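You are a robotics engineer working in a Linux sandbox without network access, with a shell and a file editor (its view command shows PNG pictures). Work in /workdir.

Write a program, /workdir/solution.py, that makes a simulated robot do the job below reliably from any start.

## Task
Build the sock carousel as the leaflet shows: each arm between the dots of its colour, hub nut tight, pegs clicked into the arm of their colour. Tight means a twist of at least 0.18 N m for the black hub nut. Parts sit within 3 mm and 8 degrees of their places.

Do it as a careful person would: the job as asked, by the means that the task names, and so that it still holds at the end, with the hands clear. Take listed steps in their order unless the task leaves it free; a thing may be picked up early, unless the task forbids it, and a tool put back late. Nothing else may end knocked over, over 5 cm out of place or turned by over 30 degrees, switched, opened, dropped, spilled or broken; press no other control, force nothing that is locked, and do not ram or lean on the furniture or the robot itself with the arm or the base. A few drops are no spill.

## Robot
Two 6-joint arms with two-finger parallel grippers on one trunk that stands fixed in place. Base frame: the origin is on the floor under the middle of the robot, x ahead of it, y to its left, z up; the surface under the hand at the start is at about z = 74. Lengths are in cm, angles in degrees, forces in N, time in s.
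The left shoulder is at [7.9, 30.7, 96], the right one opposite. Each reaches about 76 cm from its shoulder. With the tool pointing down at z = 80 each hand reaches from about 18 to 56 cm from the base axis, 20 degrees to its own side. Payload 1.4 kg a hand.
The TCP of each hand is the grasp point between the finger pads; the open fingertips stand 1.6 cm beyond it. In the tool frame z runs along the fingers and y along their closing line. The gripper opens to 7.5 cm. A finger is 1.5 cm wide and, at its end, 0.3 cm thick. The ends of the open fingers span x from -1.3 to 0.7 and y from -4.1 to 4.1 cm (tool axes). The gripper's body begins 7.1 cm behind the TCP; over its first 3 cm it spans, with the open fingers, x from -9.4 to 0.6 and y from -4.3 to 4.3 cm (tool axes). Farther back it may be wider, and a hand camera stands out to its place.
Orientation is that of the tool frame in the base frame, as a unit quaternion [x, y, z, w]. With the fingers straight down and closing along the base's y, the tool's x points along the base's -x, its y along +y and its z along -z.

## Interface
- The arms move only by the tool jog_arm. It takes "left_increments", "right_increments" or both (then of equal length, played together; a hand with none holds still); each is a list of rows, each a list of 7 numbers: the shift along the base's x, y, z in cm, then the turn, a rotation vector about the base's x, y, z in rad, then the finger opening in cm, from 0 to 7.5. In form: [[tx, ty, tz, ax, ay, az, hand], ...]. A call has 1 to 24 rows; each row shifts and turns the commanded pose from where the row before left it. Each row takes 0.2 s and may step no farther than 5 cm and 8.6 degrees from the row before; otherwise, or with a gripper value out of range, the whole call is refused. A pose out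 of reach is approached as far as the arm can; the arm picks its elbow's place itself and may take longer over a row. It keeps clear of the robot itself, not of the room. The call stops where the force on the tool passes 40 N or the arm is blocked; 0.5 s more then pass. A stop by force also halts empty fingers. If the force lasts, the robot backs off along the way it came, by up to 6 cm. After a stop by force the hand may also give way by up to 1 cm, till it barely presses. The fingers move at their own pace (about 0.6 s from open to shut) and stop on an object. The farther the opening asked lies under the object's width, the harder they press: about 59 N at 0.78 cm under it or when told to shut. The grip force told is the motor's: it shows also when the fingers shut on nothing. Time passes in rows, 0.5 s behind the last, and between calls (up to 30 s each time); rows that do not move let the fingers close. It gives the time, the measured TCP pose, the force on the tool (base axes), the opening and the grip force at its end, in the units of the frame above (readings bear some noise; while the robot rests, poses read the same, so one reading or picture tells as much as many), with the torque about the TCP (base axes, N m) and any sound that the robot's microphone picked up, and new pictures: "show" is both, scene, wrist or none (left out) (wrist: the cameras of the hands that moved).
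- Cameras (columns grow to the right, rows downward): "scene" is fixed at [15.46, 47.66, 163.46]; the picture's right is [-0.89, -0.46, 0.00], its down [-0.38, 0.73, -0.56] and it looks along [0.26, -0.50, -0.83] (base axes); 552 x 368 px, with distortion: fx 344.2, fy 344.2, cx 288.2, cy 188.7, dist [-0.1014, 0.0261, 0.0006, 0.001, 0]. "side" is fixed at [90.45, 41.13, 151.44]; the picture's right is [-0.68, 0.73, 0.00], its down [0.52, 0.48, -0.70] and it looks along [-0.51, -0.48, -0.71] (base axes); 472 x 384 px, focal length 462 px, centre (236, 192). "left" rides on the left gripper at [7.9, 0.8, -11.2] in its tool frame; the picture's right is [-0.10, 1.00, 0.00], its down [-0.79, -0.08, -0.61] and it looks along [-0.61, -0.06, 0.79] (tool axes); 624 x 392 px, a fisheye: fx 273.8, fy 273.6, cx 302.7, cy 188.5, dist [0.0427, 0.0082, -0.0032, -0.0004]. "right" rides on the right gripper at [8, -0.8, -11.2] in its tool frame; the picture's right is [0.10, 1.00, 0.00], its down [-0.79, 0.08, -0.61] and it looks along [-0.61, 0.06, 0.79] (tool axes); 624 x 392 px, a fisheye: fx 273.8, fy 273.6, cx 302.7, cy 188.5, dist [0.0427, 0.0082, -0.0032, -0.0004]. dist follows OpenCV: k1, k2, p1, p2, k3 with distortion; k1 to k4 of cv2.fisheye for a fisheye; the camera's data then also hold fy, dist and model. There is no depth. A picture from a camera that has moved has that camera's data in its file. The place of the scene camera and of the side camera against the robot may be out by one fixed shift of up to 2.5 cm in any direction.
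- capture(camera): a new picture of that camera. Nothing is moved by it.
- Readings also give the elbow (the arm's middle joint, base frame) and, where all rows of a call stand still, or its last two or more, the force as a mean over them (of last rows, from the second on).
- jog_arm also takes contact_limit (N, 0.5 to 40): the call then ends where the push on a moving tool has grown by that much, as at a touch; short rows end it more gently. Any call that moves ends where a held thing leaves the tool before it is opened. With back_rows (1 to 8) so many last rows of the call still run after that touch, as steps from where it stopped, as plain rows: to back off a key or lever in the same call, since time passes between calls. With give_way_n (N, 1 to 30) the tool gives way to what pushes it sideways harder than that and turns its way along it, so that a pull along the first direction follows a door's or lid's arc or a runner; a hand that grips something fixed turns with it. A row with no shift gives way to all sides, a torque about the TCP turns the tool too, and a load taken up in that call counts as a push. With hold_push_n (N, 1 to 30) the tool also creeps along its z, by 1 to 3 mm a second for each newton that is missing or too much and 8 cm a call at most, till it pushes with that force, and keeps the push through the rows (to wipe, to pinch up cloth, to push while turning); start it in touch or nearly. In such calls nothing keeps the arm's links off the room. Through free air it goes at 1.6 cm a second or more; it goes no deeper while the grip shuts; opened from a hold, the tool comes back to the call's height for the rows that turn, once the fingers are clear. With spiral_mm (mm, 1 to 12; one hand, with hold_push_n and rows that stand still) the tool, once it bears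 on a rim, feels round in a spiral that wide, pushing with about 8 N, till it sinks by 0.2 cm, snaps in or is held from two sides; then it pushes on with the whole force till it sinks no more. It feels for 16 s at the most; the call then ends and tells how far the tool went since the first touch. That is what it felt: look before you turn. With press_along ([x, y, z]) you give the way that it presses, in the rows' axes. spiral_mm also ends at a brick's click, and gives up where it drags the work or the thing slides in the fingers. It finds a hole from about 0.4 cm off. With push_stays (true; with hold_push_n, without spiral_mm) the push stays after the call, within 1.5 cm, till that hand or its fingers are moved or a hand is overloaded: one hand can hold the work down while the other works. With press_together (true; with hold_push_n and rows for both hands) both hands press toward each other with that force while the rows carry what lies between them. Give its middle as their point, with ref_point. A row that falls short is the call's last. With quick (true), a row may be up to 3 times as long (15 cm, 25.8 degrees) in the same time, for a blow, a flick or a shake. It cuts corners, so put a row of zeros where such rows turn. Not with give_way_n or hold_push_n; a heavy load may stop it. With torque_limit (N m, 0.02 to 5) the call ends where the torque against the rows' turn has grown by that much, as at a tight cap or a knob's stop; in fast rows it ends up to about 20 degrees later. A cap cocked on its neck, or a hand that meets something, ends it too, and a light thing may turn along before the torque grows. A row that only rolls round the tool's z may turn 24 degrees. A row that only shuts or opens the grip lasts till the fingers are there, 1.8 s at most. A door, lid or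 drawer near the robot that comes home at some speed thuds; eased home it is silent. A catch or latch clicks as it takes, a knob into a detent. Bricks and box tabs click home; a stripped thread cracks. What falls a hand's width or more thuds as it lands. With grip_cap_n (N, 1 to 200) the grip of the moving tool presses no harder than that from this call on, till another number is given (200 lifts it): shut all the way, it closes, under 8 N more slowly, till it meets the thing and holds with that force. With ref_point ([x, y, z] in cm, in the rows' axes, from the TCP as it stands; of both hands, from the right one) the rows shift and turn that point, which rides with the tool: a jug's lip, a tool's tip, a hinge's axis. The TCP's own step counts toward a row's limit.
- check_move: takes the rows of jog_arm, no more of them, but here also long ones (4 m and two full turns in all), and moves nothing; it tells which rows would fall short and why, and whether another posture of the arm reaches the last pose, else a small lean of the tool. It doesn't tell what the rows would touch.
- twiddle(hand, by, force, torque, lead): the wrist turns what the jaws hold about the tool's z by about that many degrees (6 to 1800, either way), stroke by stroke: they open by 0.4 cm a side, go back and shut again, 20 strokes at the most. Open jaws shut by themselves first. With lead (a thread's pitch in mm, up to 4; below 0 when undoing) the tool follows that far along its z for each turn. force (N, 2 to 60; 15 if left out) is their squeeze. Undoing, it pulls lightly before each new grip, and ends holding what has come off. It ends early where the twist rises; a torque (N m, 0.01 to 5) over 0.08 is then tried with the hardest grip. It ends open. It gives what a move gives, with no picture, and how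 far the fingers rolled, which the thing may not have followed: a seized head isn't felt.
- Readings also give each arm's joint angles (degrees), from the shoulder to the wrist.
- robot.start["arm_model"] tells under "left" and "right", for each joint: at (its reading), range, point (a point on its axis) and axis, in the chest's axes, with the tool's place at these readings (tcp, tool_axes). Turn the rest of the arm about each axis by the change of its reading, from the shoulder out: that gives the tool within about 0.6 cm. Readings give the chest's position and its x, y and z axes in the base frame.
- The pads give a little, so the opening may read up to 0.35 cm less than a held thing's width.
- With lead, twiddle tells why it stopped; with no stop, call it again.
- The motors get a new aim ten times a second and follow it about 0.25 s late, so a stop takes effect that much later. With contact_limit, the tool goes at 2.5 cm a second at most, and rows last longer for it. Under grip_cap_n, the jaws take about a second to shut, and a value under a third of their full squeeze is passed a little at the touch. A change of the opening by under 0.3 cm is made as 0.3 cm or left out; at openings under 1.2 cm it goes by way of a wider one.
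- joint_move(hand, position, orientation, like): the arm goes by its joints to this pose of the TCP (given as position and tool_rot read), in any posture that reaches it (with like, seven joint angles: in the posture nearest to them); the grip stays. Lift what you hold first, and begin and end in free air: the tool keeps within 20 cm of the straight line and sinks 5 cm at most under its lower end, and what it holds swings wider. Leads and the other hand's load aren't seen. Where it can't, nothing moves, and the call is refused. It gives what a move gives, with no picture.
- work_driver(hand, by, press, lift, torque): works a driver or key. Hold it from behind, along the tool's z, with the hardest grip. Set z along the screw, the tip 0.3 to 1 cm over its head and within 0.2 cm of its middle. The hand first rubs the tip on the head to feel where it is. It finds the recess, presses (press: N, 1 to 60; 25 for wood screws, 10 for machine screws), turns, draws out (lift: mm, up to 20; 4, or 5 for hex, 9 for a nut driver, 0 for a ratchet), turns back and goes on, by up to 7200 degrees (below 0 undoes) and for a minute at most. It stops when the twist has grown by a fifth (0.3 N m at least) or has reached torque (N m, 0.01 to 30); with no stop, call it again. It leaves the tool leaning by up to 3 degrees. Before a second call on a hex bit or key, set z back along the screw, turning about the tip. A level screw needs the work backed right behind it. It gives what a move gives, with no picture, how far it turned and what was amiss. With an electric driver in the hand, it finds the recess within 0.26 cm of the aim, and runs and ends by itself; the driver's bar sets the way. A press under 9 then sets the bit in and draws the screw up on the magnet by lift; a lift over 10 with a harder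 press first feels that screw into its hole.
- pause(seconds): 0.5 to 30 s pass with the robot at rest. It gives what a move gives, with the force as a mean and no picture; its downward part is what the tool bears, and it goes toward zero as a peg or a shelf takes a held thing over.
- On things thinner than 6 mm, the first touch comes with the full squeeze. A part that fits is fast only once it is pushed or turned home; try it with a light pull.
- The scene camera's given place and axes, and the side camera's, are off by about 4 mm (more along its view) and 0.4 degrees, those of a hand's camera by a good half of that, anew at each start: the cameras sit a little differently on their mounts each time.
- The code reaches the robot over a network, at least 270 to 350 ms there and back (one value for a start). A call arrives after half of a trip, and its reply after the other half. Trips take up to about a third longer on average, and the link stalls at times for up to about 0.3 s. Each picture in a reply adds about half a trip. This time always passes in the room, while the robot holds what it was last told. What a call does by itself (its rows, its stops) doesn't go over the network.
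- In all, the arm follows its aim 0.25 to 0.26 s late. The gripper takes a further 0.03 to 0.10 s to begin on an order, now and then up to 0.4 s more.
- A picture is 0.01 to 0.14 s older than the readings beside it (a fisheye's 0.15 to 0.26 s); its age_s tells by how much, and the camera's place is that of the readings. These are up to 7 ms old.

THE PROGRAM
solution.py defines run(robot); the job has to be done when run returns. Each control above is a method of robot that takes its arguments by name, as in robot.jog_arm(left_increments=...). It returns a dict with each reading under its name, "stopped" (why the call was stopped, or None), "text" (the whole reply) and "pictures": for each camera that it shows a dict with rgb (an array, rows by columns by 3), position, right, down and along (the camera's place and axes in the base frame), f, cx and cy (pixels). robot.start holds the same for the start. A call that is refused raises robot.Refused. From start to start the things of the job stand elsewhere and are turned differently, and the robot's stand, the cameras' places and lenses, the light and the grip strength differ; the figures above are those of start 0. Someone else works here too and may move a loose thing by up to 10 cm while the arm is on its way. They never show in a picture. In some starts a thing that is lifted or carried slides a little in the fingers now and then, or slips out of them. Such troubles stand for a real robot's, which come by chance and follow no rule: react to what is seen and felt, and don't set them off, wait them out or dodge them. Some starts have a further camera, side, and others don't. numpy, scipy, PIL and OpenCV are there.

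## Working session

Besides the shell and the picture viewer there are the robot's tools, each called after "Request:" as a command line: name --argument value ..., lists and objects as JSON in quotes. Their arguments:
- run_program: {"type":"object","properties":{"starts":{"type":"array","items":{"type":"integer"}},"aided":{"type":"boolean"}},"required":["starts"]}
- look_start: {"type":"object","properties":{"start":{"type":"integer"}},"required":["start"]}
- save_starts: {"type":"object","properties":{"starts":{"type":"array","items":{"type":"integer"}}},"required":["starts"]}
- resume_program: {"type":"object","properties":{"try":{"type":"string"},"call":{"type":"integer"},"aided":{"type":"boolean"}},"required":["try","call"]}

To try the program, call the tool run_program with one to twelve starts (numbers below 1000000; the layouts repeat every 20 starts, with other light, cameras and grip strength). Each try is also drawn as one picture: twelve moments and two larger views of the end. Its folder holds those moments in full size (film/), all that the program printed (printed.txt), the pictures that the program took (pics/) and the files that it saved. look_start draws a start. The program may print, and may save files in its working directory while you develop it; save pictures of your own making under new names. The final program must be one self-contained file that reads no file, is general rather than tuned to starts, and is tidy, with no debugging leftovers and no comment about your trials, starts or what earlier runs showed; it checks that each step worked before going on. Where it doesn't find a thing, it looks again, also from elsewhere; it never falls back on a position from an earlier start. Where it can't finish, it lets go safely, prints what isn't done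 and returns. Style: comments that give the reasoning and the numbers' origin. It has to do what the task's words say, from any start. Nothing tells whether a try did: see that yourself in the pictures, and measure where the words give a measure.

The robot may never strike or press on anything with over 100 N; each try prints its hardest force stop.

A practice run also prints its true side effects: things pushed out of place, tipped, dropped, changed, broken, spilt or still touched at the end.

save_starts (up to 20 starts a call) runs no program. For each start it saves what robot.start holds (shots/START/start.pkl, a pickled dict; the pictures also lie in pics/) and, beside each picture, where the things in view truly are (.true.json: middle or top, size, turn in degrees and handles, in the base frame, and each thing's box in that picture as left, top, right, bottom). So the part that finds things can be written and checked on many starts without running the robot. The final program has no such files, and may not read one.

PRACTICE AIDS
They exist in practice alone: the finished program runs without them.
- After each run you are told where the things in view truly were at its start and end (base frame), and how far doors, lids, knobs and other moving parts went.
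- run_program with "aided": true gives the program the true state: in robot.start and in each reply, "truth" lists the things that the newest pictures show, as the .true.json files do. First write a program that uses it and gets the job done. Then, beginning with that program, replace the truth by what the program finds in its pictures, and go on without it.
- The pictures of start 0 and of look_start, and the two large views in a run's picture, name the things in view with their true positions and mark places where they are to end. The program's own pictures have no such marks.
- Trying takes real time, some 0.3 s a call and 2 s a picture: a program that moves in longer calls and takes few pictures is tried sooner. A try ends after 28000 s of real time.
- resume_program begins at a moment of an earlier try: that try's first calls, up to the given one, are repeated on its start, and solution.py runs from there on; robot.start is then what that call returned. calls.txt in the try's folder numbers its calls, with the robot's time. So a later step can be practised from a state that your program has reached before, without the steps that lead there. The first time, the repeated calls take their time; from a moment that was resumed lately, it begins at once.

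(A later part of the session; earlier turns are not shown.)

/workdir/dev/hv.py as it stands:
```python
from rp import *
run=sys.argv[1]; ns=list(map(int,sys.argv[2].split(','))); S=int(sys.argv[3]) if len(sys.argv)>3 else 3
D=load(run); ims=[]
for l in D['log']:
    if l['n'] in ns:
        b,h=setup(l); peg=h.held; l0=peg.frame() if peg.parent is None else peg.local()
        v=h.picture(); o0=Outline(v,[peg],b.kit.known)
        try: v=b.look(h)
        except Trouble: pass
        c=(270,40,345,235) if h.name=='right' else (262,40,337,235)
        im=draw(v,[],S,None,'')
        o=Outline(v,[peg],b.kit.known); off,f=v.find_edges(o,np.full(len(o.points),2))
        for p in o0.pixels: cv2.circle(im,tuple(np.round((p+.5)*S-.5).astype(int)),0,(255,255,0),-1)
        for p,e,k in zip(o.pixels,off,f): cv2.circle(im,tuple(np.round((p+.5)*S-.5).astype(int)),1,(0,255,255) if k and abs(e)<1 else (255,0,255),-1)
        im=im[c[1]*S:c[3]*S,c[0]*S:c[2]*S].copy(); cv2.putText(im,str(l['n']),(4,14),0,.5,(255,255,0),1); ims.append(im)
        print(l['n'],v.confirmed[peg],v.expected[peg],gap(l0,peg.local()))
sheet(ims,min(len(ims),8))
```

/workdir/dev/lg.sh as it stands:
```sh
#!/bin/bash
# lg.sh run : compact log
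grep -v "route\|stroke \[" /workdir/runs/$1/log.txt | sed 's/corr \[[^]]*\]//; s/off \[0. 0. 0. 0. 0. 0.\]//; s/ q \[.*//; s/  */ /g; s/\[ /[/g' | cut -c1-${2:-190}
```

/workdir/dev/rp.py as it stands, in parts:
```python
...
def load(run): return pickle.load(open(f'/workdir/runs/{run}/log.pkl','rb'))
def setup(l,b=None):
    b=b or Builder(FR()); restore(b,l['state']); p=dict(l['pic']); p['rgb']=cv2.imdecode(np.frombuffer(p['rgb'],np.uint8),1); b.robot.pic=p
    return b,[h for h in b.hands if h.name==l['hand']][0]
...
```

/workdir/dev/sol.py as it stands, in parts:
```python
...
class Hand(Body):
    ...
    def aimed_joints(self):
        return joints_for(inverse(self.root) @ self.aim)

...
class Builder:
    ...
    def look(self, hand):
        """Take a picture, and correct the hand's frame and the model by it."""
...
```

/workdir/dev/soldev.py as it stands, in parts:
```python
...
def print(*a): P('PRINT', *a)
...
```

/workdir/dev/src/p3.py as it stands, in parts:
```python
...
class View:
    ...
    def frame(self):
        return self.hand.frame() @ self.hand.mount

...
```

```bash
cd /workdir/dev; ./lg.sh 026_start19 200 | sed 's/off \[[^]]*\]//' | sed -n '1,62p'
```

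```text
[4 10.4] located right [49.19 -6.5 ] 0.0357275591259048 unknown ['green peg', 'yellow peg', 'orange peg', 'red peg', 'purple peg', 'blue peg', 'nut']
[6 17.8] look2 r sup 0.92 wheel [48.51 -6.08] 0.1 147/153 
[8 21.8] look3 r sup 0.96 wheel [48.55 -6.07] -0.1 116/126 
[11 31.8] located left [49.18 -6.09] 0.9145674461238841 unknown []
[13 36.5] look5 l sup 0.91 wheel [48.53 -6.13] 0.3 126/132 
[15 40.1] look6 l sup 0.97 wheel [48.54 -6.11] 0.2 109/117 
[15 40.1] survey [array([0.12, -1.15, 2.8 , 2.59, 0.44, -1.27, 1.62, 4.55, 0.41]), array([2.88, -0.66, 3.87, -1.05, -1.99, -3.18, 0.24, 2.83, 1.32])] missing [] known 25 board [48.48 -6.1 74.88] 0.092
[15 40.1] shift (0.5337456490266916-4.80687693096075j) -0.1055943016270508 0.015261872880555923
[15 40.1] ==== STEP green arm
[15 40.1] pick left green arm lean 20 [-19.35 46.32 88.61 36.97 -17.14 -69.22]
[18 49.4] look7 l sup 0.95 wheel [48.54 -6.11] 0.2 31/48 green arm 81/81 true [47.5, 14.0, 75.6] yaw -90.0 tilt 0 est-true [0.03 0.01 0. ] -0.2
[20 53.8] look8 l sup 0.97 wheel [48.54 -6.11] 0.2 23/31 green arm 81/81 true [47.5, 14.0, 75.6] yaw -90.0 tilt 0 est-true [0.01 0.01 0. ] -0.2
[20 53.8] settled [0.08 0.04 0.54 -0.38 -0.16 -0.14]
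[22 58.5] width 1.31
[23 58.5] look9 l sup 0.97 wheel [48.54 -6.11] 0.2 3/5 green arm 45/46 true [47.8, 14.0, 75.7] yaw -91.0 tilt 0 est-true [0.04 -0.01 -0.11] 0.4
[26 64.6] look10 l sup 0.93 wheel [48.49 -6.18] 0.1 186/207 green arm 47/47  true [47.4, -2.6, 81.4] yaw -90.0 tilt 1 est-true [-0.01 -0.1 -0.08] 0.1
[28 69.0] look11 l sup 0.87 wheel [48.49 -6.19] 0.2 169/202 green arm 44/47  true [48.9, -3.1, 78.8] yaw -90.0 tilt 0 est-true [0.02 -0.1 -0.16] -0.0
[31 77.2] look12 l sup 0.90 wheel [48.47 -6.2 ] 0.2 172/199 green arm 47/48  true [49.0, -3.1, 78.2] yaw -90.0 tilt 0 est-true [-0.07 -0.19 -0.14] -0.2
[35 89.0] look13 l sup 0.88 wheel [48.49 -6.19] 0.3 163/196 green arm 47/48  true [49.1, -3.0, 78.1] yaw -90.0 tilt 0 est-true [-0.05 -0.15 -0.13] 0.4
[35 89.0] settled [0.07 0.03 0.05 0.07 0.02 0.19]
[37 92.2] look14 l sup 0.83 wheel [48.52 -6.19] 0.2 150/187 green arm 41/48  true [49.1, -3.0, 76.5] yaw -90.0 tilt 0 est-true [-0.06 -0.21 -0.16] 0.4
[39 96.0] width 3.39
[41 98.0] look15 l sup 0.88 wheel [48.54 -6.14] 0.1 164/197 green arm 49/50  true [49.1, -3.0, 76.4] yaw -90.0 tilt 0 est-true [-0.02 -0.11 -0.02] 0.3
[41 98.0] ==== STEP purple arm
[41 98.0] pick right purple arm lean 30 [48.73 63.62 57.44 31.2 18.77 38.4 ]
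[46 118.6] look16 r sup 0.78 wheel [48.54 -6.14] 0.1 0/0 purple arm 34/56 true [42.5, 14.0, 75.6] yaw -90.0 tilt 0 est-true [0.07 -1.04 0. ] -0.2
[48 123.0] look17 r sup 0.78 wheel [48.54 -6.14] 0.1 0/0 purple arm 48/81 true [42.5, 14.0, 75.6] yaw -90.0 tilt 0 est-true [0.03 -1.06 0. ] 0.2
[48 123.0] settled [0.15 0. 0.9 -0.07 -0.38 -0.38]
[50 128.1] width 1.31
[51 128.1] look18 r sup 0.80 wheel [48.54 -6.14] 0.1 0/0 purple arm 25/48 true [42.6, 14.0, 75.7] yaw -90.0 tilt 0 est-true [-0.04 -0.94 -0.1 ] -0.3
[54 135.9] look19 r sup 0.84 wheel [48.59 -6.18] 0.3 182/204 purple arm 26/48  true [42.8, -14.0, 81.3] yaw -149.0 tilt 3 est-true [-0.66 -0.58 0.04] 0.3
[56 140.4] look20 r sup 0.86 wheel [48.59 -6.15] 0.2 164/190 purple arm 28/48  true [42.9, -15.1, 78.1] yaw -151.0 tilt 4 est-true [-0.73 -0.46 0.04] 0.3
[58 144.9] look21 r sup 0.84 wheel [48.59 -6.16] 0.2 162/196 purple arm 28/48  true [43.1, -14.5, 77.9] yaw -150.0 tilt 2 est-true [-0.78 -0.5 0.03] 0.1
[58 144.9] settled [0.04 0.02 0.01 -0.16 -0.2 -0.03]
[60 148.0] look22 r sup 0.81 wheel [49.62 -5.57] 0.4 152/199 purple arm 27/48  true [44.3, -13.9, 77.4] yaw -150.0 tilt 1 est-true [-0.72 -0.47 -0.04] -0.0
[62 153.1] look23 r sup 0.80 wheel [49.88 -5.3 ] 0.6 157/201 purple arm 24/48  true [44.5, -13.5, 77.3] yaw -149.0 tilt 2 est-true [-0.67 -0.58 -0.06] -0.1
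[65 158.5] look24 r sup 0.84 wheel [49.59 -5.44] 0.4 189/209 purple arm 23/48  true [43.7, -13.8, 81.0] yaw -149.0 tilt 4 est-true [-0.7 -0.52 0.03] 0.1
[67 163.1] look25 r sup 0.81 wheel [49.59 -5.45] 0.4 167/195 purple arm 25/48  true [44.0, -14.0, 78.2] yaw -150.0 tilt 3 est-true [-0.75 -0.55 0.1 ] -0.6
[70 171.3] look26 r sup 0.80 wheel [49.59 -5.43] 0.3 163/197 purple arm 26/48  true [44.0, -13.9, 77.7] yaw -149.0 tilt 3 est-true [-0.72 -0.45 0.07] -0.9
[70 171.3] settled [-0. -0.05 -0.15 0.59 0.1 -0.06]
[72 174.1] look27 r sup 0.77 wheel [50.53 -4.94] 0.8 158/197 purple arm 24/48  true [45.3, -13.3, 77.4] yaw -149.0 tilt 1 est-true [-0.77 -0.48 0. ] -0.4
[74 179.0] look28 r sup 0.75 wheel [50.78 -4.63] 1.0 159/203 purple arm 28/48  true [45.5, -12.9, 77.3] yaw -148.0 tilt 2 est-true [-0.75 -0.57 -0. ] -0.4
[77 184.1] look29 r sup 0.86 wheel [50.59 -4.73] 0.9 191/208 purple arm 24/48  true [44.8, -13.1, 81.0] yaw -148.0 tilt 3 est-true [-0.73 -0.56 0.11] -0.7
[79 188.7] look30 r sup 0.80 wheel [50.6 -4.74] 0.9 167/196 purple arm 25/48  true [44.9, -13.4, 78.2] yaw -150.0 tilt 3 est-true [-0.69 -0.57 0.1 ] 0.1
[81 193.1] look31 r sup 0.79 wheel [50.6 -4.72] 0.8 164/198 purple arm 28/48  true [45.1, -13.2, 77.7] yaw -149.0 tilt 3 est-true [-0.76 -0.49 0.1 ] -0.2
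[81 193.1] settled [0.01 -0.02 -0.12 -0.17 0.17 0.07]
[83 195.9] look32 r sup 0.76 wheel [51.45 -4.26] 1.3 151/196 purple arm 28/48  true [46.2, -12.6, 77.4] yaw -149.0 tilt 1 est-true [-0.75 -0.56 0.03] -0.0
[85 200.9] look33 r sup 0.78 wheel [51.96 -3.85] 2.0 159/199 purple arm 28/48  true [46.7, -12.2, 77.3] yaw -148.0 tilt 2 est-true [-0.71 -0.58 -0.03] -0.0
[88 206.1] look34 r sup 0.84 wheel [51.7 -3.96] 1.8 183/209 purple arm 22/48  true [46.0, -12.5, 81.1] yaw -148.0 tilt 4 est-true [-0.79 -0.53 0.09] 0.2
[90 210.6] look35 r sup 0.82 wheel [51.71 -3.95] 1.8 161/195 purple arm 27/48  true [46.1, -12.7, 78.3] yaw -149.0 tilt 3 est-true [-0.73 -0.49 0.07] 0.2
[92 215.1] look36 r sup 0.79 wheel [51.72 -3.95] 1.8 159/197 purple arm 25/48  true [46.2, -12.5, 77.7] yaw -148.0 tilt 3 est-true [-0.75 -0.55 0.11] -0.1
[94 219.5] look37 r sup 0.80 wheel [51.72 -3.96] 1.8 163/199 purple arm 26/48  true [46.3, -12.4, 77.8] yaw -148.0 tilt 2 est-true [-0.72 -0.56 0.12] -0.1
[94 219.5] settled [0.05 0.05 -0. 0.1 -0.35 0.22]
[96 222.6] look38 r sup 0.80 wheel [52.58 -3.49] 2.1 156/196 purple arm 28/48  true [47.4, -11.9, 77.4] yaw -148.0 tilt 1 est-true [-0.79 -0.56 0.02] -0.0
[98 227.5] look39 r sup 0.80 wheel [52.98 -3.05] 2.3 159/200 purple arm 27/48  true [47.7, -11.5, 77.3] yaw -147.0 tilt 3 est-true [-0.68 -0.56 -0.03] -0.2
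[99 230.3] PRINT the purple arm does not go onto its pins
[99 230.3] ==== STEP purple arm
[101 232.8] look40 r sup 0.86 wheel [52.69 -3.22] 2.1 185/212 purple arm 23/48  true [47.1, -11.8, 81.1] yaw -147.0 tilt 4 est-true [-0.79 -0.54 0.14] -0.2
[103 237.3] look41 r sup 0.84 wheel [52.7 -3.23] 2.1 170/197 purple arm 25/48  true [47.1, -12.1, 78.2] yaw -148.0 tilt 3 est-true [-0.71 -0.55 0.09] -0.4
[107 249.3] look42 r sup 0.82 wheel [52.71 -3.21] 2.1 162/198 purple arm 25/48  true [47.3, -11.8, 77.8] yaw -148.0 tilt 3 est-true [-0.76 -0.54 0.08] -0.1
[107 249.3] settled [0.01 -0.03 -0.03 -0.54 -0.02 -0.07]
[109 252.2] look43 r sup 0.80 wheel [53.48 -2.76] 2.3 160/198 purple arm 27/48  true [48.4, -11.3, 77.4] yaw -148.0 tilt 0 est-true [-0.84 -0.5 0.07] -0.1
```

```bash
cd /workdir/dev; python rp.py 026_start19 16,17,18,21 1.4 2; grep -A6 "STEP purple" ../runs/026_start19/log.txt | head -8 | cut -c1-230;  grep -A7 "STEP purple" ../runs/026_start1/log.txt | head -8 | cut -c1-230
```

```text
[  41   98.0] ==== STEP purple arm
[  41   98.0]   pick right purple arm lean 30 [48.73 63.62 57.44 31.2  18.77 38.4 ]
[  41   98.0]   route room 13.0 rows 32 top 97.5
[  43  108.3]   route room 12.7 rows 33 top 96.7
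[  46  118.6]   look16 r sup 0.78 corr [ 0.08 -0.2  -0.92 -0.74 -0.2  -0.21] wheel [48.54 -6.14] 0.1 0/0 purple arm 34/56 off [0. 0. 0. 0. 0. 0.] true [42.5, 14.0, 75.6] yaw -90.0 tilt 0 est-true [ 0.07 -1.04  0.  ] -0.2
[  47  123.0]     stroke [-0.03  0.1   0.89  0.12 -0.15 -0.01]
[  48  123.0]   look17 r sup 0.78 corr [ 0.15 -0.11  0.02 -0.19 -0.23  0.04] wheel [48.54 -6.14] 0.1 0/0 purple arm 48/81 off [0. 0. 0. 0. 0. 0.] true [42.5, 14.0, 75.6] yaw -90.0 tilt 0 est-true [ 0.03 -1.06  0.  ] 0.2
--
[  36   81.2] ==== STEP purple arm
[  36   81.2]   pick right purple arm lean 25 [52.39 62.19 60.48 38.21 12.18 35.39]
[  36   81.2]   route room 12.8 rows 32 top 97.6
[  38   91.5]   route room 12.7 rows 30 top 97.0
[  41  101.1]   look15 r sup 0.83 corr [ 0.15 -0.61 -0.93 -1.06 -0.41 -0.2 ] wheel [ 43.44 -12.05] -0.1 0/0 purple arm 36/62 off [0. 0. 0. 0. 0. 0.] true [37.5, 14.0, 75.6] yaw -90.0 tilt 0 est-true [ 0.07 -1.06  0.  ] -0.2
[  42  105.4]     stroke [-0.27  0.13  0.66 -0.21  0.24 -0.06]
[  43  105.4]   look16 r sup 0.83 corr [ 0.15 -0.22  0.01  0.09 -0.18  0.03] wheel [ 43.44 -12.05] -0.1 0/0 purple arm 38/70 off [0. 0. 0. 0. 0. 0.] true [37.5, 14.0, 75.6] yaw -90.0 tilt 0 est-true [ 0.05 -1.05  0.  ] 0.1
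[  43  105.4]   settled [-0.1  -0.1   0.67 -0.12  0.06 -0.26] q [52.21 57.89 60.93 41.76 13.23 35.27] lag [ 0.45  0.97  0.55 -0.22  0.85  0.65]
```

View /tmp/a.png

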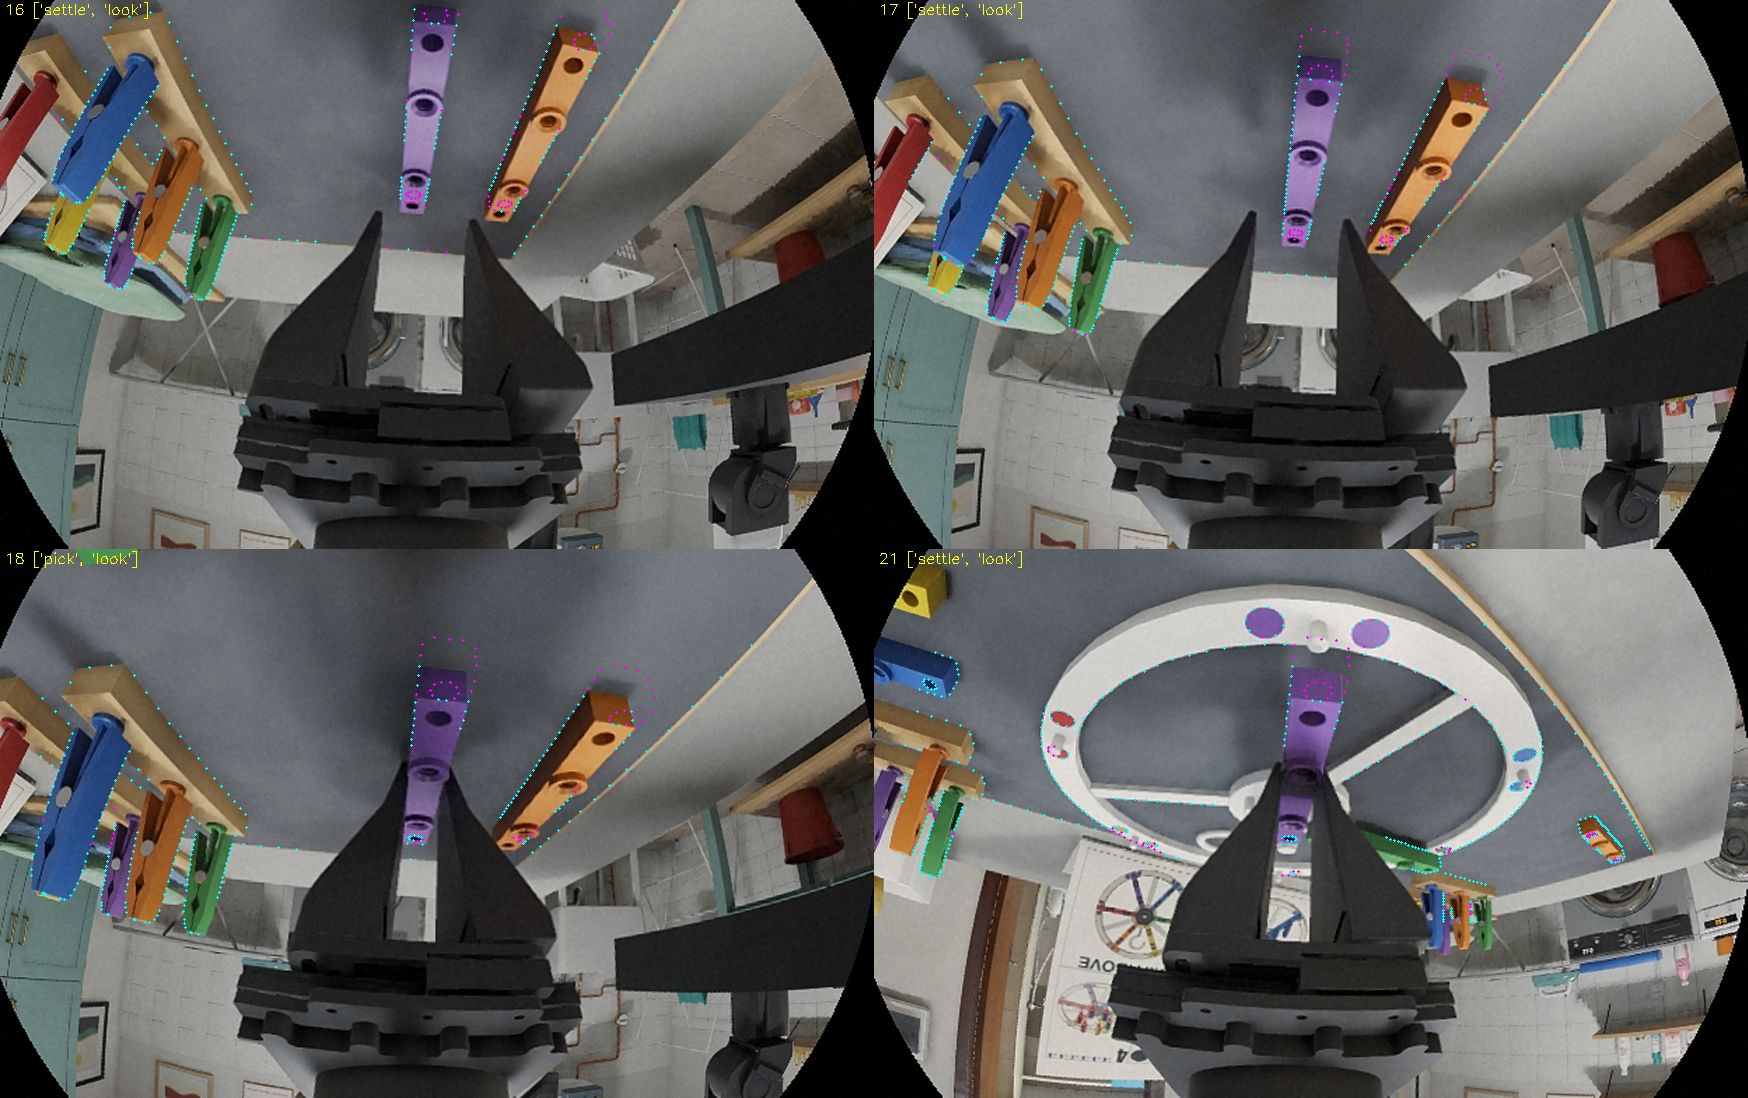

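```bash
cd /workdir/dev; f(){ ./lg.sh 026_start$1 200 | sed 's/off \[[^]]*\]//' | grep -m1 -B$3 -A$4 "$2"; echo; }; f 7 "PRINT" 3 4; f 13 "PRINT" 3 4; f 3 PRINT 4 5; f 9 PRINT 6 22; f 2 PRINT 5 10; f 0 PRINT 10 3
```

```text
[136 297.0] look50 r sup 0.99 wheel [45.33 -16.76] 0.1 2/2 red arm 70/70 true [32.5, -41.0, 75.6] yaw -90.0 tilt 0 est-true [0.06 0.03 0. ] -0.2
[138 301.2] look51 r sup 0.99 wheel [45.33 -16.76] 0.1 0/0 red arm 81/81 true [32.5, -41.0, 75.6] yaw -90.0 tilt 0 est-true [0.07 0.02 0. ] -0.3
[140 305.5] look52 r sup 0.69 wheel [45.33 -16.76] 0.1 0/0 red arm 0/81 true [39.8, -39.4, 75.6] yaw -96.0 tilt 0 est-true [-7.23 -1.58 0. ] 5.7
[140 305.5] PRINT the red arm is not where it was
[140 305.5] ==== STEP red arm
[140 305.5] pick right red arm lean 5 [-18.82 36.76 106.56 40.02 -6. -75.86]
[142 309.6] look53 r sup 0.99 wheel [45.33 -16.76] 0.1 0/0 red arm 78/81 true [39.8, -39.4, 75.6] yaw -96.0 tilt 0 est-true [0.09 -0.01 0. ] -0.3
[144 313.9] look54 r sup 0.99 wheel [45.33 -16.76] 0.1 0/0 red arm 68/70 true [39.8, -39.4, 75.6] yaw -96.0 tilt 0 est-true [0.07 -0.01 0. ] -0.2

[157 364.4] look53 r sup 0.97 wheel [43.68 -4.07] 0.3 5/5 red arm 70/70 true [32.5, -31.0, 75.6] yaw -90.0 tilt 0 est-true [0.06 0.03 0. ] -0.2
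[159 368.7] look54 r sup 0.97 wheel [43.68 -4.07] 0.3 0/0 red arm 70/70 true [32.5, -31.0, 75.6] yaw -90.0 tilt 0 est-true [0.07 0.04 0. ] -0.2
[161 373.0] look55 r sup 0.71 wheel [43.68 -4.07] 0.3 0/0 red arm 0/70 true [39.8, -29.3, 75.6] yaw -88.0 tilt 0 est-true [-7.23 -1.66 0. ] -2.2
[161 373.0] PRINT the red arm is not where it was
[161 373.0] ==== STEP red arm
[161 373.0] pick right red arm lean 5 [-4.38 27.71 120.49 27.57 -3.11 -83.11]
[163 377.2] look56 r sup 0.97 wheel [43.68 -4.07] 0.3 2/2 red arm 77/81 true [39.8, -29.3, 75.6] yaw -88.0 tilt 0 est-true [0.04 0.02 0. ] -0.4
[165 381.5] look57 r sup 0.98 wheel [43.68 -4.07] 0.3 11/11 red arm 80/81 true [39.8, -29.3, 75.6] yaw -88.0 tilt 0 est-true [0.04 0.01 0. ] -0.3

[157 338.2] look60 r sup 0.96 wheel [40.37 -5.22] 0.2 127/130 red arm 60/61  true [39.0, -13.9, 76.4] yaw -90.0 tilt 0 est-true [-0. -0.03 -0.06] 0.4
[157 338.2] ==== STEP nut
[157 338.2] pick right nut lean 5 [-27.94 22.33 128.43 21.18 -2.71 -33.9 ]
[160 348.8] look61 r sup 0.80 wheel [40.37 -5.22] 0.2 0/0 nut 2/56 z 0.00
[160 348.8] PRINT the nut is not where it was
[162 354.9] look62 r sup 0.83 wheel [40.17 -5.14] 0.5 48/54 nut None/None z 0.00
[162 354.9] ==== STEP nut
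[162 354.9] pick right nut lean 5 [-16.07 26.21 122.99 24.44 -4.17 -46.33]
[164 361.1] look63 r sup 0.94 wheel [40.17 -5.14] 0.5 0/0 nut 48/57 z 0.00
[166 365.5] look64 r sup 0.94 wheel [40.17 -5.14] 0.5 0/0 nut 46/56 z 0.00

[18 50.0] look7 l sup 0.96 wheel [39.95 -6.44] 0.0 19/20 green arm 70/70 true [37.5, 19.0, 75.6] yaw -90.0 tilt 0 est-true [0.04 0.02 0. ] -0.2
[20 54.4] look8 l sup 0.97 wheel [39.95 -6.44] 0.0 10/12 green arm 78/81 true [37.5, 19.0, 75.6] yaw -90.0 tilt 0 est-true [0.03 0.03 0. ] -0.3
[22 58.7] look9 l sup 0.95 wheel [39.95 -6.44] 0.0 4/4 green arm 74/81 true [37.5, 19.0, 75.6] yaw -90.0 tilt 0 est-true [0.02 0.04 0. ] -0.4
[22 58.7] settled [0.16 -0.06 -0.1 -0.01 -0.14 -0.12]
[24 62.8] width 0.0
[26 65.3] width 3.41
[26 65.3] PRINT the green arm is not between the fingers
[26 65.3] ==== STEP green arm
[26 65.3] pick left green arm lean 5 [-21.51 31.37 114. 33.88 -6.71 -65.8 ]
[28 68.3] look10 l sup 0.81 wheel [39.95 -6.44] 0.0 15/17 green arm 6/81 true [38.9, 19.0, 75.6] yaw -87.0 tilt 0 est-true [-1.38 0.04 0. ] -3.4
[28 68.3] PRINT the green arm is not where it was
[28 68.3] ==== STEP green arm
[28 68.3] pick left green arm lean 5 [-20.79 33.63 109.87 35.55 -6.85 -63.54]
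[30 71.7] look11 l sup 0.92 wheel [39.95 -6.44] 0.0 20/24 green arm 76/81 true [38.9, 19.0, 75.6] yaw -87.0 tilt 0 est-true [-0.05 0.04 0. ] 0.1
[32 76.1] look12 l sup 0.95 wheel [39.95 -6.44] 0.0 10/12 green arm 77/81 true [38.9, 19.0, 75.6] yaw -87.0 tilt 0 est-true [-0.02 0.05 0. ] 0.1
[34 80.5] look13 l sup 0.94 wheel [39.95 -6.44] 0.0 8/8 green arm 70/81 true [38.9, 19.0, 75.6] yaw -87.0 tilt 0 est-true [-0.04 0.03 0. ] -0.0
[36 84.7] look14 l sup 0.96 wheel [39.95 -6.44] 0.0 6/8 green arm 78/81 true [38.9, 19.0, 75.6] yaw -87.0 tilt 0 est-true [-0.04 0.04 0. ] 0.1
[36 84.7] settled [0.02 0.05 -0.02 -0.12 0.23 -0.02]
[38 88.9] width 0.0
[40 91.4] width 3.41
[40 91.4] PRINT the green arm is not between the fingers
[40 91.4] ==== STEP green arm
[40 91.4] pick left green arm lean 5 [-20.52 33.65 110.09 35.34 -6.63 -63.42]
[42 94.9] look15 l sup 0.94 wheel [39.95 -6.44] 0.0 18/22 green arm 68/70 true [39.0, 19.0, 75.6] yaw -87.0 tilt 0 est-true [0.03 0.07 0. ] 0.0
[44 99.2] look16 l sup 0.96 wheel [39.95 -6.44] 0.0 10/11 green arm 78/81 true [39.0, 19.0, 75.6] yaw -87.0 tilt 0 est-true [0.03 0.08 0. ] -0.0
[46 103.6] look17 l sup 0.95 wheel [39.95 -6.44] 0.0 10/10 green arm 73/81 true [39.0, 19.0, 75.6] yaw -87.0 tilt 0 est-true [0.01 0.07 0. ] -0.2
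[46 103.6] settled [0.17 -0.02 0.09 0.1 0.16 0.08]
[48 108.0] width 1.27
[49 108.0] look18 l sup 0.97 wheel [39.95 -6.44] 0.0 0/0 green arm 43/43 true [39.6, 19.1, 75.6] yaw -87.0 tilt 0 est-true [-0. -0.03 -0.01] -0.3

[455 994.2] look112 r sup 0.86 wheel [50.87 0.74] 0.3 111/116 nut 18/38  z 1.97
[455 994.2] settled [-0.08 -0.14 -0.48 -0.14 0.54 -0.22]
[457 998.6] width 3.28
[458 1000.4] wind F12 [6.2, 2.0, 10.0] [0.02, 0.01, 0.61] yaw 84
[460 1003.0] width 5.36
[462 1004.9] PRINT the right hand's picture does not fit the model
[465 1013.3] located right [50.58 1.17] -10.236889541604569 unknown []
[465 1013.3] ==== STEP nut
[468 1023.0] look115 r sup 0.84 wheel [50.66 1.2 ] -10.2 133/139 nut 16/42  z 1.95
[470 1027.2] look116 r sup 0.83 wheel [50.66 1.28] -10.2 116/122 nut 18/40  z 1.98
[472 1031.5] look117 r sup 0.83 wheel [50.67 1.23] -10.1 112/116 nut 20/40  z 1.98
[472 1031.5] settled [-0.08 0.07 0.04 -0.09 -0.12 0.27]
[474 1036.2] width 3.26
[475 1038.0] wind F12 [5.2, 1.5, 10.9] [0.04, 0.17, 0.57] yaw 78
[477 1041.5] width 5.36
[479 1043.3] PRINT the right hand's picture does not fit the model

[632 1340.3] width 3.2
[634 1342.3] look179 r sup 0.92 wheel [47.92 -8.92] -20.4 94/97 orange peg 37/38  true [53.2, -16.8, 79.8] yaw 25.0 tilt 0 est-true [0.02 0.01 -0.01] -2.4
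[634 1342.3] ==== STEP blue peg False
[634 1342.3] pick left blue peg lean 10 [-25.25 51.61 67.08 50.45 3.74 22.26]
[639 1357.0] look180 l sup 0.88 wheel [47.95 -8.94] -20.5 92/100 blue peg 48/50  true [49.0, 9.5, 78.7] yaw 0.0 tilt 0 est-true [-0.01 0.02 -0. ] -0.1
[641 1361.2] look181 l sup 0.91 wheel [47.94 -8.95] -20.5 86/92 blue peg 48/48  true [49.0, 9.5, 78.7] yaw 0.0 tilt 0 est-true [-0.02 -0.01 -0. ] 0.8
[641 1361.2] settled [-0.02 0.06 0.98 -0.2 -0.08 -0.93]
[643 1367.5] width 1.09
[644 1367.5] look182 l sup 0.94 wheel [47.85 -8.96] -20.8 64/65 blue peg 11/11 true [49.0, 9.7, 78.7] yaw 0.0 tilt 1 est-true [-0.02 -0.2 -0. ] -0.0
[647 1373.8] look183 l sup 0.95 wheel [47.97 -9. ] -20.4 117/119 blue peg 0/0 true [39.8, 0.0, 83.9] yaw -35.0 tilt 1 est-true [-0.05 -0.15 0.03] 0.3
[647 1373.8] PRINT the blue peg is not seen in the fingers
[647 1373.8] ==== STEP blue peg False
[649 1376.9] look184 l sup 0.95 wheel [47.96 -8.99] -20.4 122/124 blue peg 1/1  true [39.6, -0.2, 84.4] yaw -35.0 tilt 1 est-true [0.01 -0.23 -0.08] -0.1
[651 1381.2] look185 l sup 0.96 wheel [47.98 -9. ] -20.4 118/120 blue peg 0/0 true [40.0, -0.7, 82.3] yaw -35.0 tilt 1 est-true [0.03 -0.19 -0.02] -0.5 foot [-0.04 0.13 1.49]
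```

```bash
cd /workdir/dev; for s in 0 2 13 6 7; do echo "== $s"; grep -n "STEP nut\|wind\|look.*nut\|STEP .*peg" ../runs/026_start$s/log.txt | awk '/STEP .*peg/{exit} {print}' | sed 's/.*wind F\([0-9]*\) \[\([^]]*\)\] \[[^,]*,[^,]*, \([^]]*\)\] yaw \(.*\)/\1:\3@\4/; s/.*wheel \[[^]]*\] \([-0-9.]*\) .* z \(.*\)/\n[w\1 z\2]/; s/.*STEP nut/STEP/' | tr '\n' ' ' | sed 's/  */ /g' | sed 's/\(\[w[^]]*\] \)*\(\[w[^]]*\]\) /\n\2 /g' | tail -9 | cut -c1-420; echo; done
```

```text
== 0
[w-1.6 z2.77] 12:0.07@84 12:0.1@39 12:0.09@-6 12:0.08@-51 12:0.1@-71 
[w-2.1 z2.65] 12:0.1@83 12:0.11@39 12:0.12@-7 12:0.08@-51 12:0.06@-72 
[w-2.1 z2.55] 12:0.09@83 12:0.11@39 12:0.09@-7 12:0.06@-52 12:0.11@-72 
[w-3.0 z2.45] 12:0.07@83 12:0.08@38 12:0.11@-7 12:0.06@-53 12:0.07@-73 
[w-3.3 z2.35] 12:0.07@83 12:0.09@37 12:0.07@-8 12:0.04@-53 12:0.09@-68 
[w-3.8 z2.25] 12:0.13@113 12:0.11@98 12:0.08@83 12:0.13@68 12:0.08@53 12:0.09@37 12:0.11@22 12:0.12@7 12:0.1@-8 12:0.05@-23 12:0.08@-38 12:0.11@-53 12:0.03@-68 
[w-3.9 z2.12] 12:0.07@112 12:0.08@97 12:0.09@82 12:0.1@67 12:0.11@52 12:0.15@37 12:0.11@22 12:0.12@6 12:0.1@-8 12:0.1@-24 12:0.23@-38 27:0.24@-42 28:0.32@-45 30:0.35@-49 30:0.21@-54 12:0.5@-66 
[w-11.3 z2.01] 12:0.58@107 
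[w-20.9 z1.99] 

== 2
[w0.4 z2.10] 12:0.13@81 12:0.12@66 12:0.12@51 12:0.12@35 12:0.14@21 12:0.1@6 12:0.11@-9 12:0.11@-23 12:0.12@-29 
[w0.4 z2.03] 12:0.11@81 12:0.1@66 12:0.1@51 12:0.13@36 12:0.11@21 12:0.24@7 12:0.24@-9 12:0.42@-22 
[w0.3 z1.97] 12:0.61@84 STEP 
[w-10.1 z1.98] 12:0.57@78 STEP 
[w-21.5 z1.99] 12:0.55@81 STEP 
[w-32.4 z1.96] 12:0.58@86 STEP 
[w-44.0 z1.97] 12:0.67@85 STEP 
[w-55.7 z1.99] 12:0.6@19 
[w-59.4 z1.99] 

== 13
[w-0.4 z2.90] 12:0.1@85 12:0.14@41 12:0.1@-5 12:0.13@-50 12:0.11@-65 
[w-0.6 z2.77] 12:0.04@85 12:0.1@40 12:0.12@-6 12:0.11@-51 12:0.09@-66 
[w-1.5 z2.65] 12:0.11@89 12:0.13@44 12:0.13@-1 12:0.09@-46 12:0.07@-66 
[w-1.7 z2.56] 12:0.08@89 12:0.07@44 12:0.12@-1 12:0.07@-46 12:0.08@-66 
[w-2.0 z2.46] 12:0.1@88 12:0.12@43 12:0.12@-2 12:0.12@-47 12:0.1@-67 
[w-2.2 z2.39] 12:0.06@88 12:0.1@44 12:0.09@-2 12:0.06@-47 12:0.11@-66 
[w-2.5 z2.25] 12:0.11@118 12:0.1@103 12:0.09@88 12:0.11@73 12:0.1@58 12:0.12@43 12:0.09@28 12:0.09@13 12:0.14@-2 12:0.1@-17 12:0.13@-32 12:0.08@-47 12:0.06@-62 12:0.06@-67 
[w-3.2 z2.17] 12:0.07@117 12:0.06@103 12:0.07@87 12:0.08@72 12:0.11@58 12:0.1@42 12:0.12@27 12:0.12@12 12:0.08@-3 12:0.09@-18 12:0.27@-32 27:0.34@-35 28:0.49@-39 30:0.23@-44 12:0.46@-58 27:0.63@-61 
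[w-12.6 z1.99] 

== 6
[w-0.8 z2.87] 12:0.08@95 12:0.11@50 12:0.08@5 12:0.06@-41 12:0.05@-60 
[w-1.2 z2.79] 12:0.11@94 12:0.12@49 12:0.05@4 12:0.06@-41 12:0.1@-61 
[w-1.3 z2.63] 12:0.1@94 12:0.11@49 12:0.11@4 12:0.06@-42 12:0.04@-61 
[w-1.9 z2.52] 12:0.09@94 12:0.09@49 12:0.07@4 12:0.06@-41 12:0.09@-62 
[w-2.8 z2.45] 12:0.12@93 12:0.12@48 12:0.05@2 12:0.07@-42 12:0.06@-63 
[w-3.3 z2.36] 12:0.07@92 12:0.1@47 12:0.07@2 12:0.07@-44 12:0.08@-63 
[w-3.8 z2.23] 12:0.08@122 12:0.09@107 12:0.12@92 12:0.15@77 12:0.13@62 12:0.14@47 12:0.08@31 12:0.09@17 12:0.13@1 12:0.05@-13 12:0.09@-28 12:0.04@-44 12:0.06@-59 12:0.08@-64 
[w-4.3 z2.12] 12:0.07@36 12:0.08@21 12:0.11@6 12:0.06@-9 12:0.1@-24 12:0.11@-39 12:0.08@-54 12:0.1@-69 12:0.1@-84 12:0.24@-98 27:0.35@-102 28:0.36@-105 30:0.16@-111 12:0.49@-123 27:0.77@-127 
[w-9.7 z2.02] 

== 7
[w0.3 z2.88] 12:0.09@76 12:0.14@31 12:0.08@-14 12:0.05@-59 12:0.06@-79 
[w0.2 z2.78] 12:0.12@77 12:0.1@31 12:0.1@-14 12:0.06@-58 12:0.05@-78 
[w0.3 z2.67] 12:0.11@76 12:0.13@31 12:0.12@-14 12:0.08@-59 12:0.1@-78 
[w0.3 z2.58] 12:0.12@76 12:0.14@31 12:0.1@-14 12:0.06@-59 12:0.05@-79 
[w0.3 z2.50] 12:0.14@76 12:0.12@31 12:0.07@-14 12:0.08@-59 12:0.06@-79 
[w0.3 z2.35] 12:0.08@76 12:0.11@31 12:0.08@-14 12:0.07@-59 12:0.1@-78 
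[w0.3 z2.27] 12:0.09@106 12:0.1@91 12:0.14@76 12:0.13@61 12:0.1@46 12:0.1@31 12:0.11@16 12:0.09@1 12:0.09@-14 12:0.13@-29 12:0.06@-44 12:0.09@-59 12:0.08@-74 12:0.07@-79 
[w0.2 z2.17] 12:0.1@106 12:0.09@91 12:0.09@76 12:0.12@61 12:0.13@46 12:0.12@31 12:0.1@16 12:0.07@1 12:0.09@-14 12:0.08@-29 12:0.08@-44 12:0.56@-57 
[w0.2 z2.02] 
```

```bash
cd /workdir/dev; python hv.py 026_start0 182,183,185 4; cp /tmp/a.png /tmp/b.png; python rp.py 026_start9 9,14,17,18 1.4 2; cat > t5.py <<'E'
from rp import *
for l in load('026_start9')['log']:
    if l['n'] in (9,10,14,15,17,18):
        b,h=setup(l); f0=h.frame()
        try: b.look(h)
        except Trouble: pass
        print(l['n'],f0[:3,3],h.frame()[:3,3],h.joints,'aim-j',h.aimed_joints()-h.joints,'lag',h.lag)
E
python t5.py
```

```text
182 11 11 [0. 0. 0. 0. 0. 0.]
9 [38.58 18.61 78.65] [38.6  18.62 78.64] [-21.51  29.07 112.79  37.27  -6.67 -65.92] aim-j [ 0.44  1.11  1.04 -1.32  0.75  0.83] lag [ 0.37  1.38  0.87 -1.54  0.86  0.68]
10 [38.33 18.62 82.35] [38.32 18.82 82.3 ] [-21.7   24.31 109.94  45.48  -6.67 -65.77] aim-j [ 0.19 -1.71 -0.67  1.1  -0.05 -0.68] lag [ 0.   -1.6  -1.1   1.9   0.   -0.65]
14 [39.81 18.73 78.73] [39.79 18.72 78.72] [-20.35  31.33 108.86  39.07  -6.83 -63.6 ] aim-j [ 0.25  1.33  0.78 -1.3   0.9   0.66] lag [ 0.42  1.44  0.58 -1.12  0.77  0.68]
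15 [39.62 18.83 82.12] [39.62 18.87 82.13] [-20.4   27.09 106.42  46.02  -6.6  -63.57] aim-j [-0.11  1.23  0.85 -1.24  0.82  0.79] lag [ 0.    1.35  1.   -1.05  0.85  0.65]
17 [40.09 18.7  78.86] [40.09 18.68 78.83] [-20.35  31.7  107.92  39.66  -6.58 -63.76] aim-j [ 0.23  1.34  0.87 -1.3   0.9   0.93] lag [ 0.23  1.61  0.1  -0.59  1.03  0.91]
18 [40.1  18.66 76.92] [40.13 18.65 76.92] [-20.34  34.33 108.89  36.1   -6.68 -63.78] aim-j [ 0.22  1.26  0.97 -1.37  1.01  0.95] lag [ 0.23  1.61  0.1  -0.59  1.03  0.91]Traceback (most recent call last):
  File "/workdir/dev/hv.py", line 12, in <module>
    o=Outline(v,[peg],b.kit.known); off,f=v.find_edges(o,np.full(len(o.points),2))
                                          ~~~~~~~~~~~~^^^^^^^^^^^^^^^^^^^^^^^^^^^^
  File "/workdir/dev/sol.py", line 511, in find_edges
    offsets = np.arange(-reaches.max() - 2, reaches.max() + 2.1, 0.5)
                         ~~~~~~~~~~~^^
    return umr_maximum(a, axis, None, out, keepdims, initial, where)
ValueError: zero-size array to reduction operation maximum which has no identity
```

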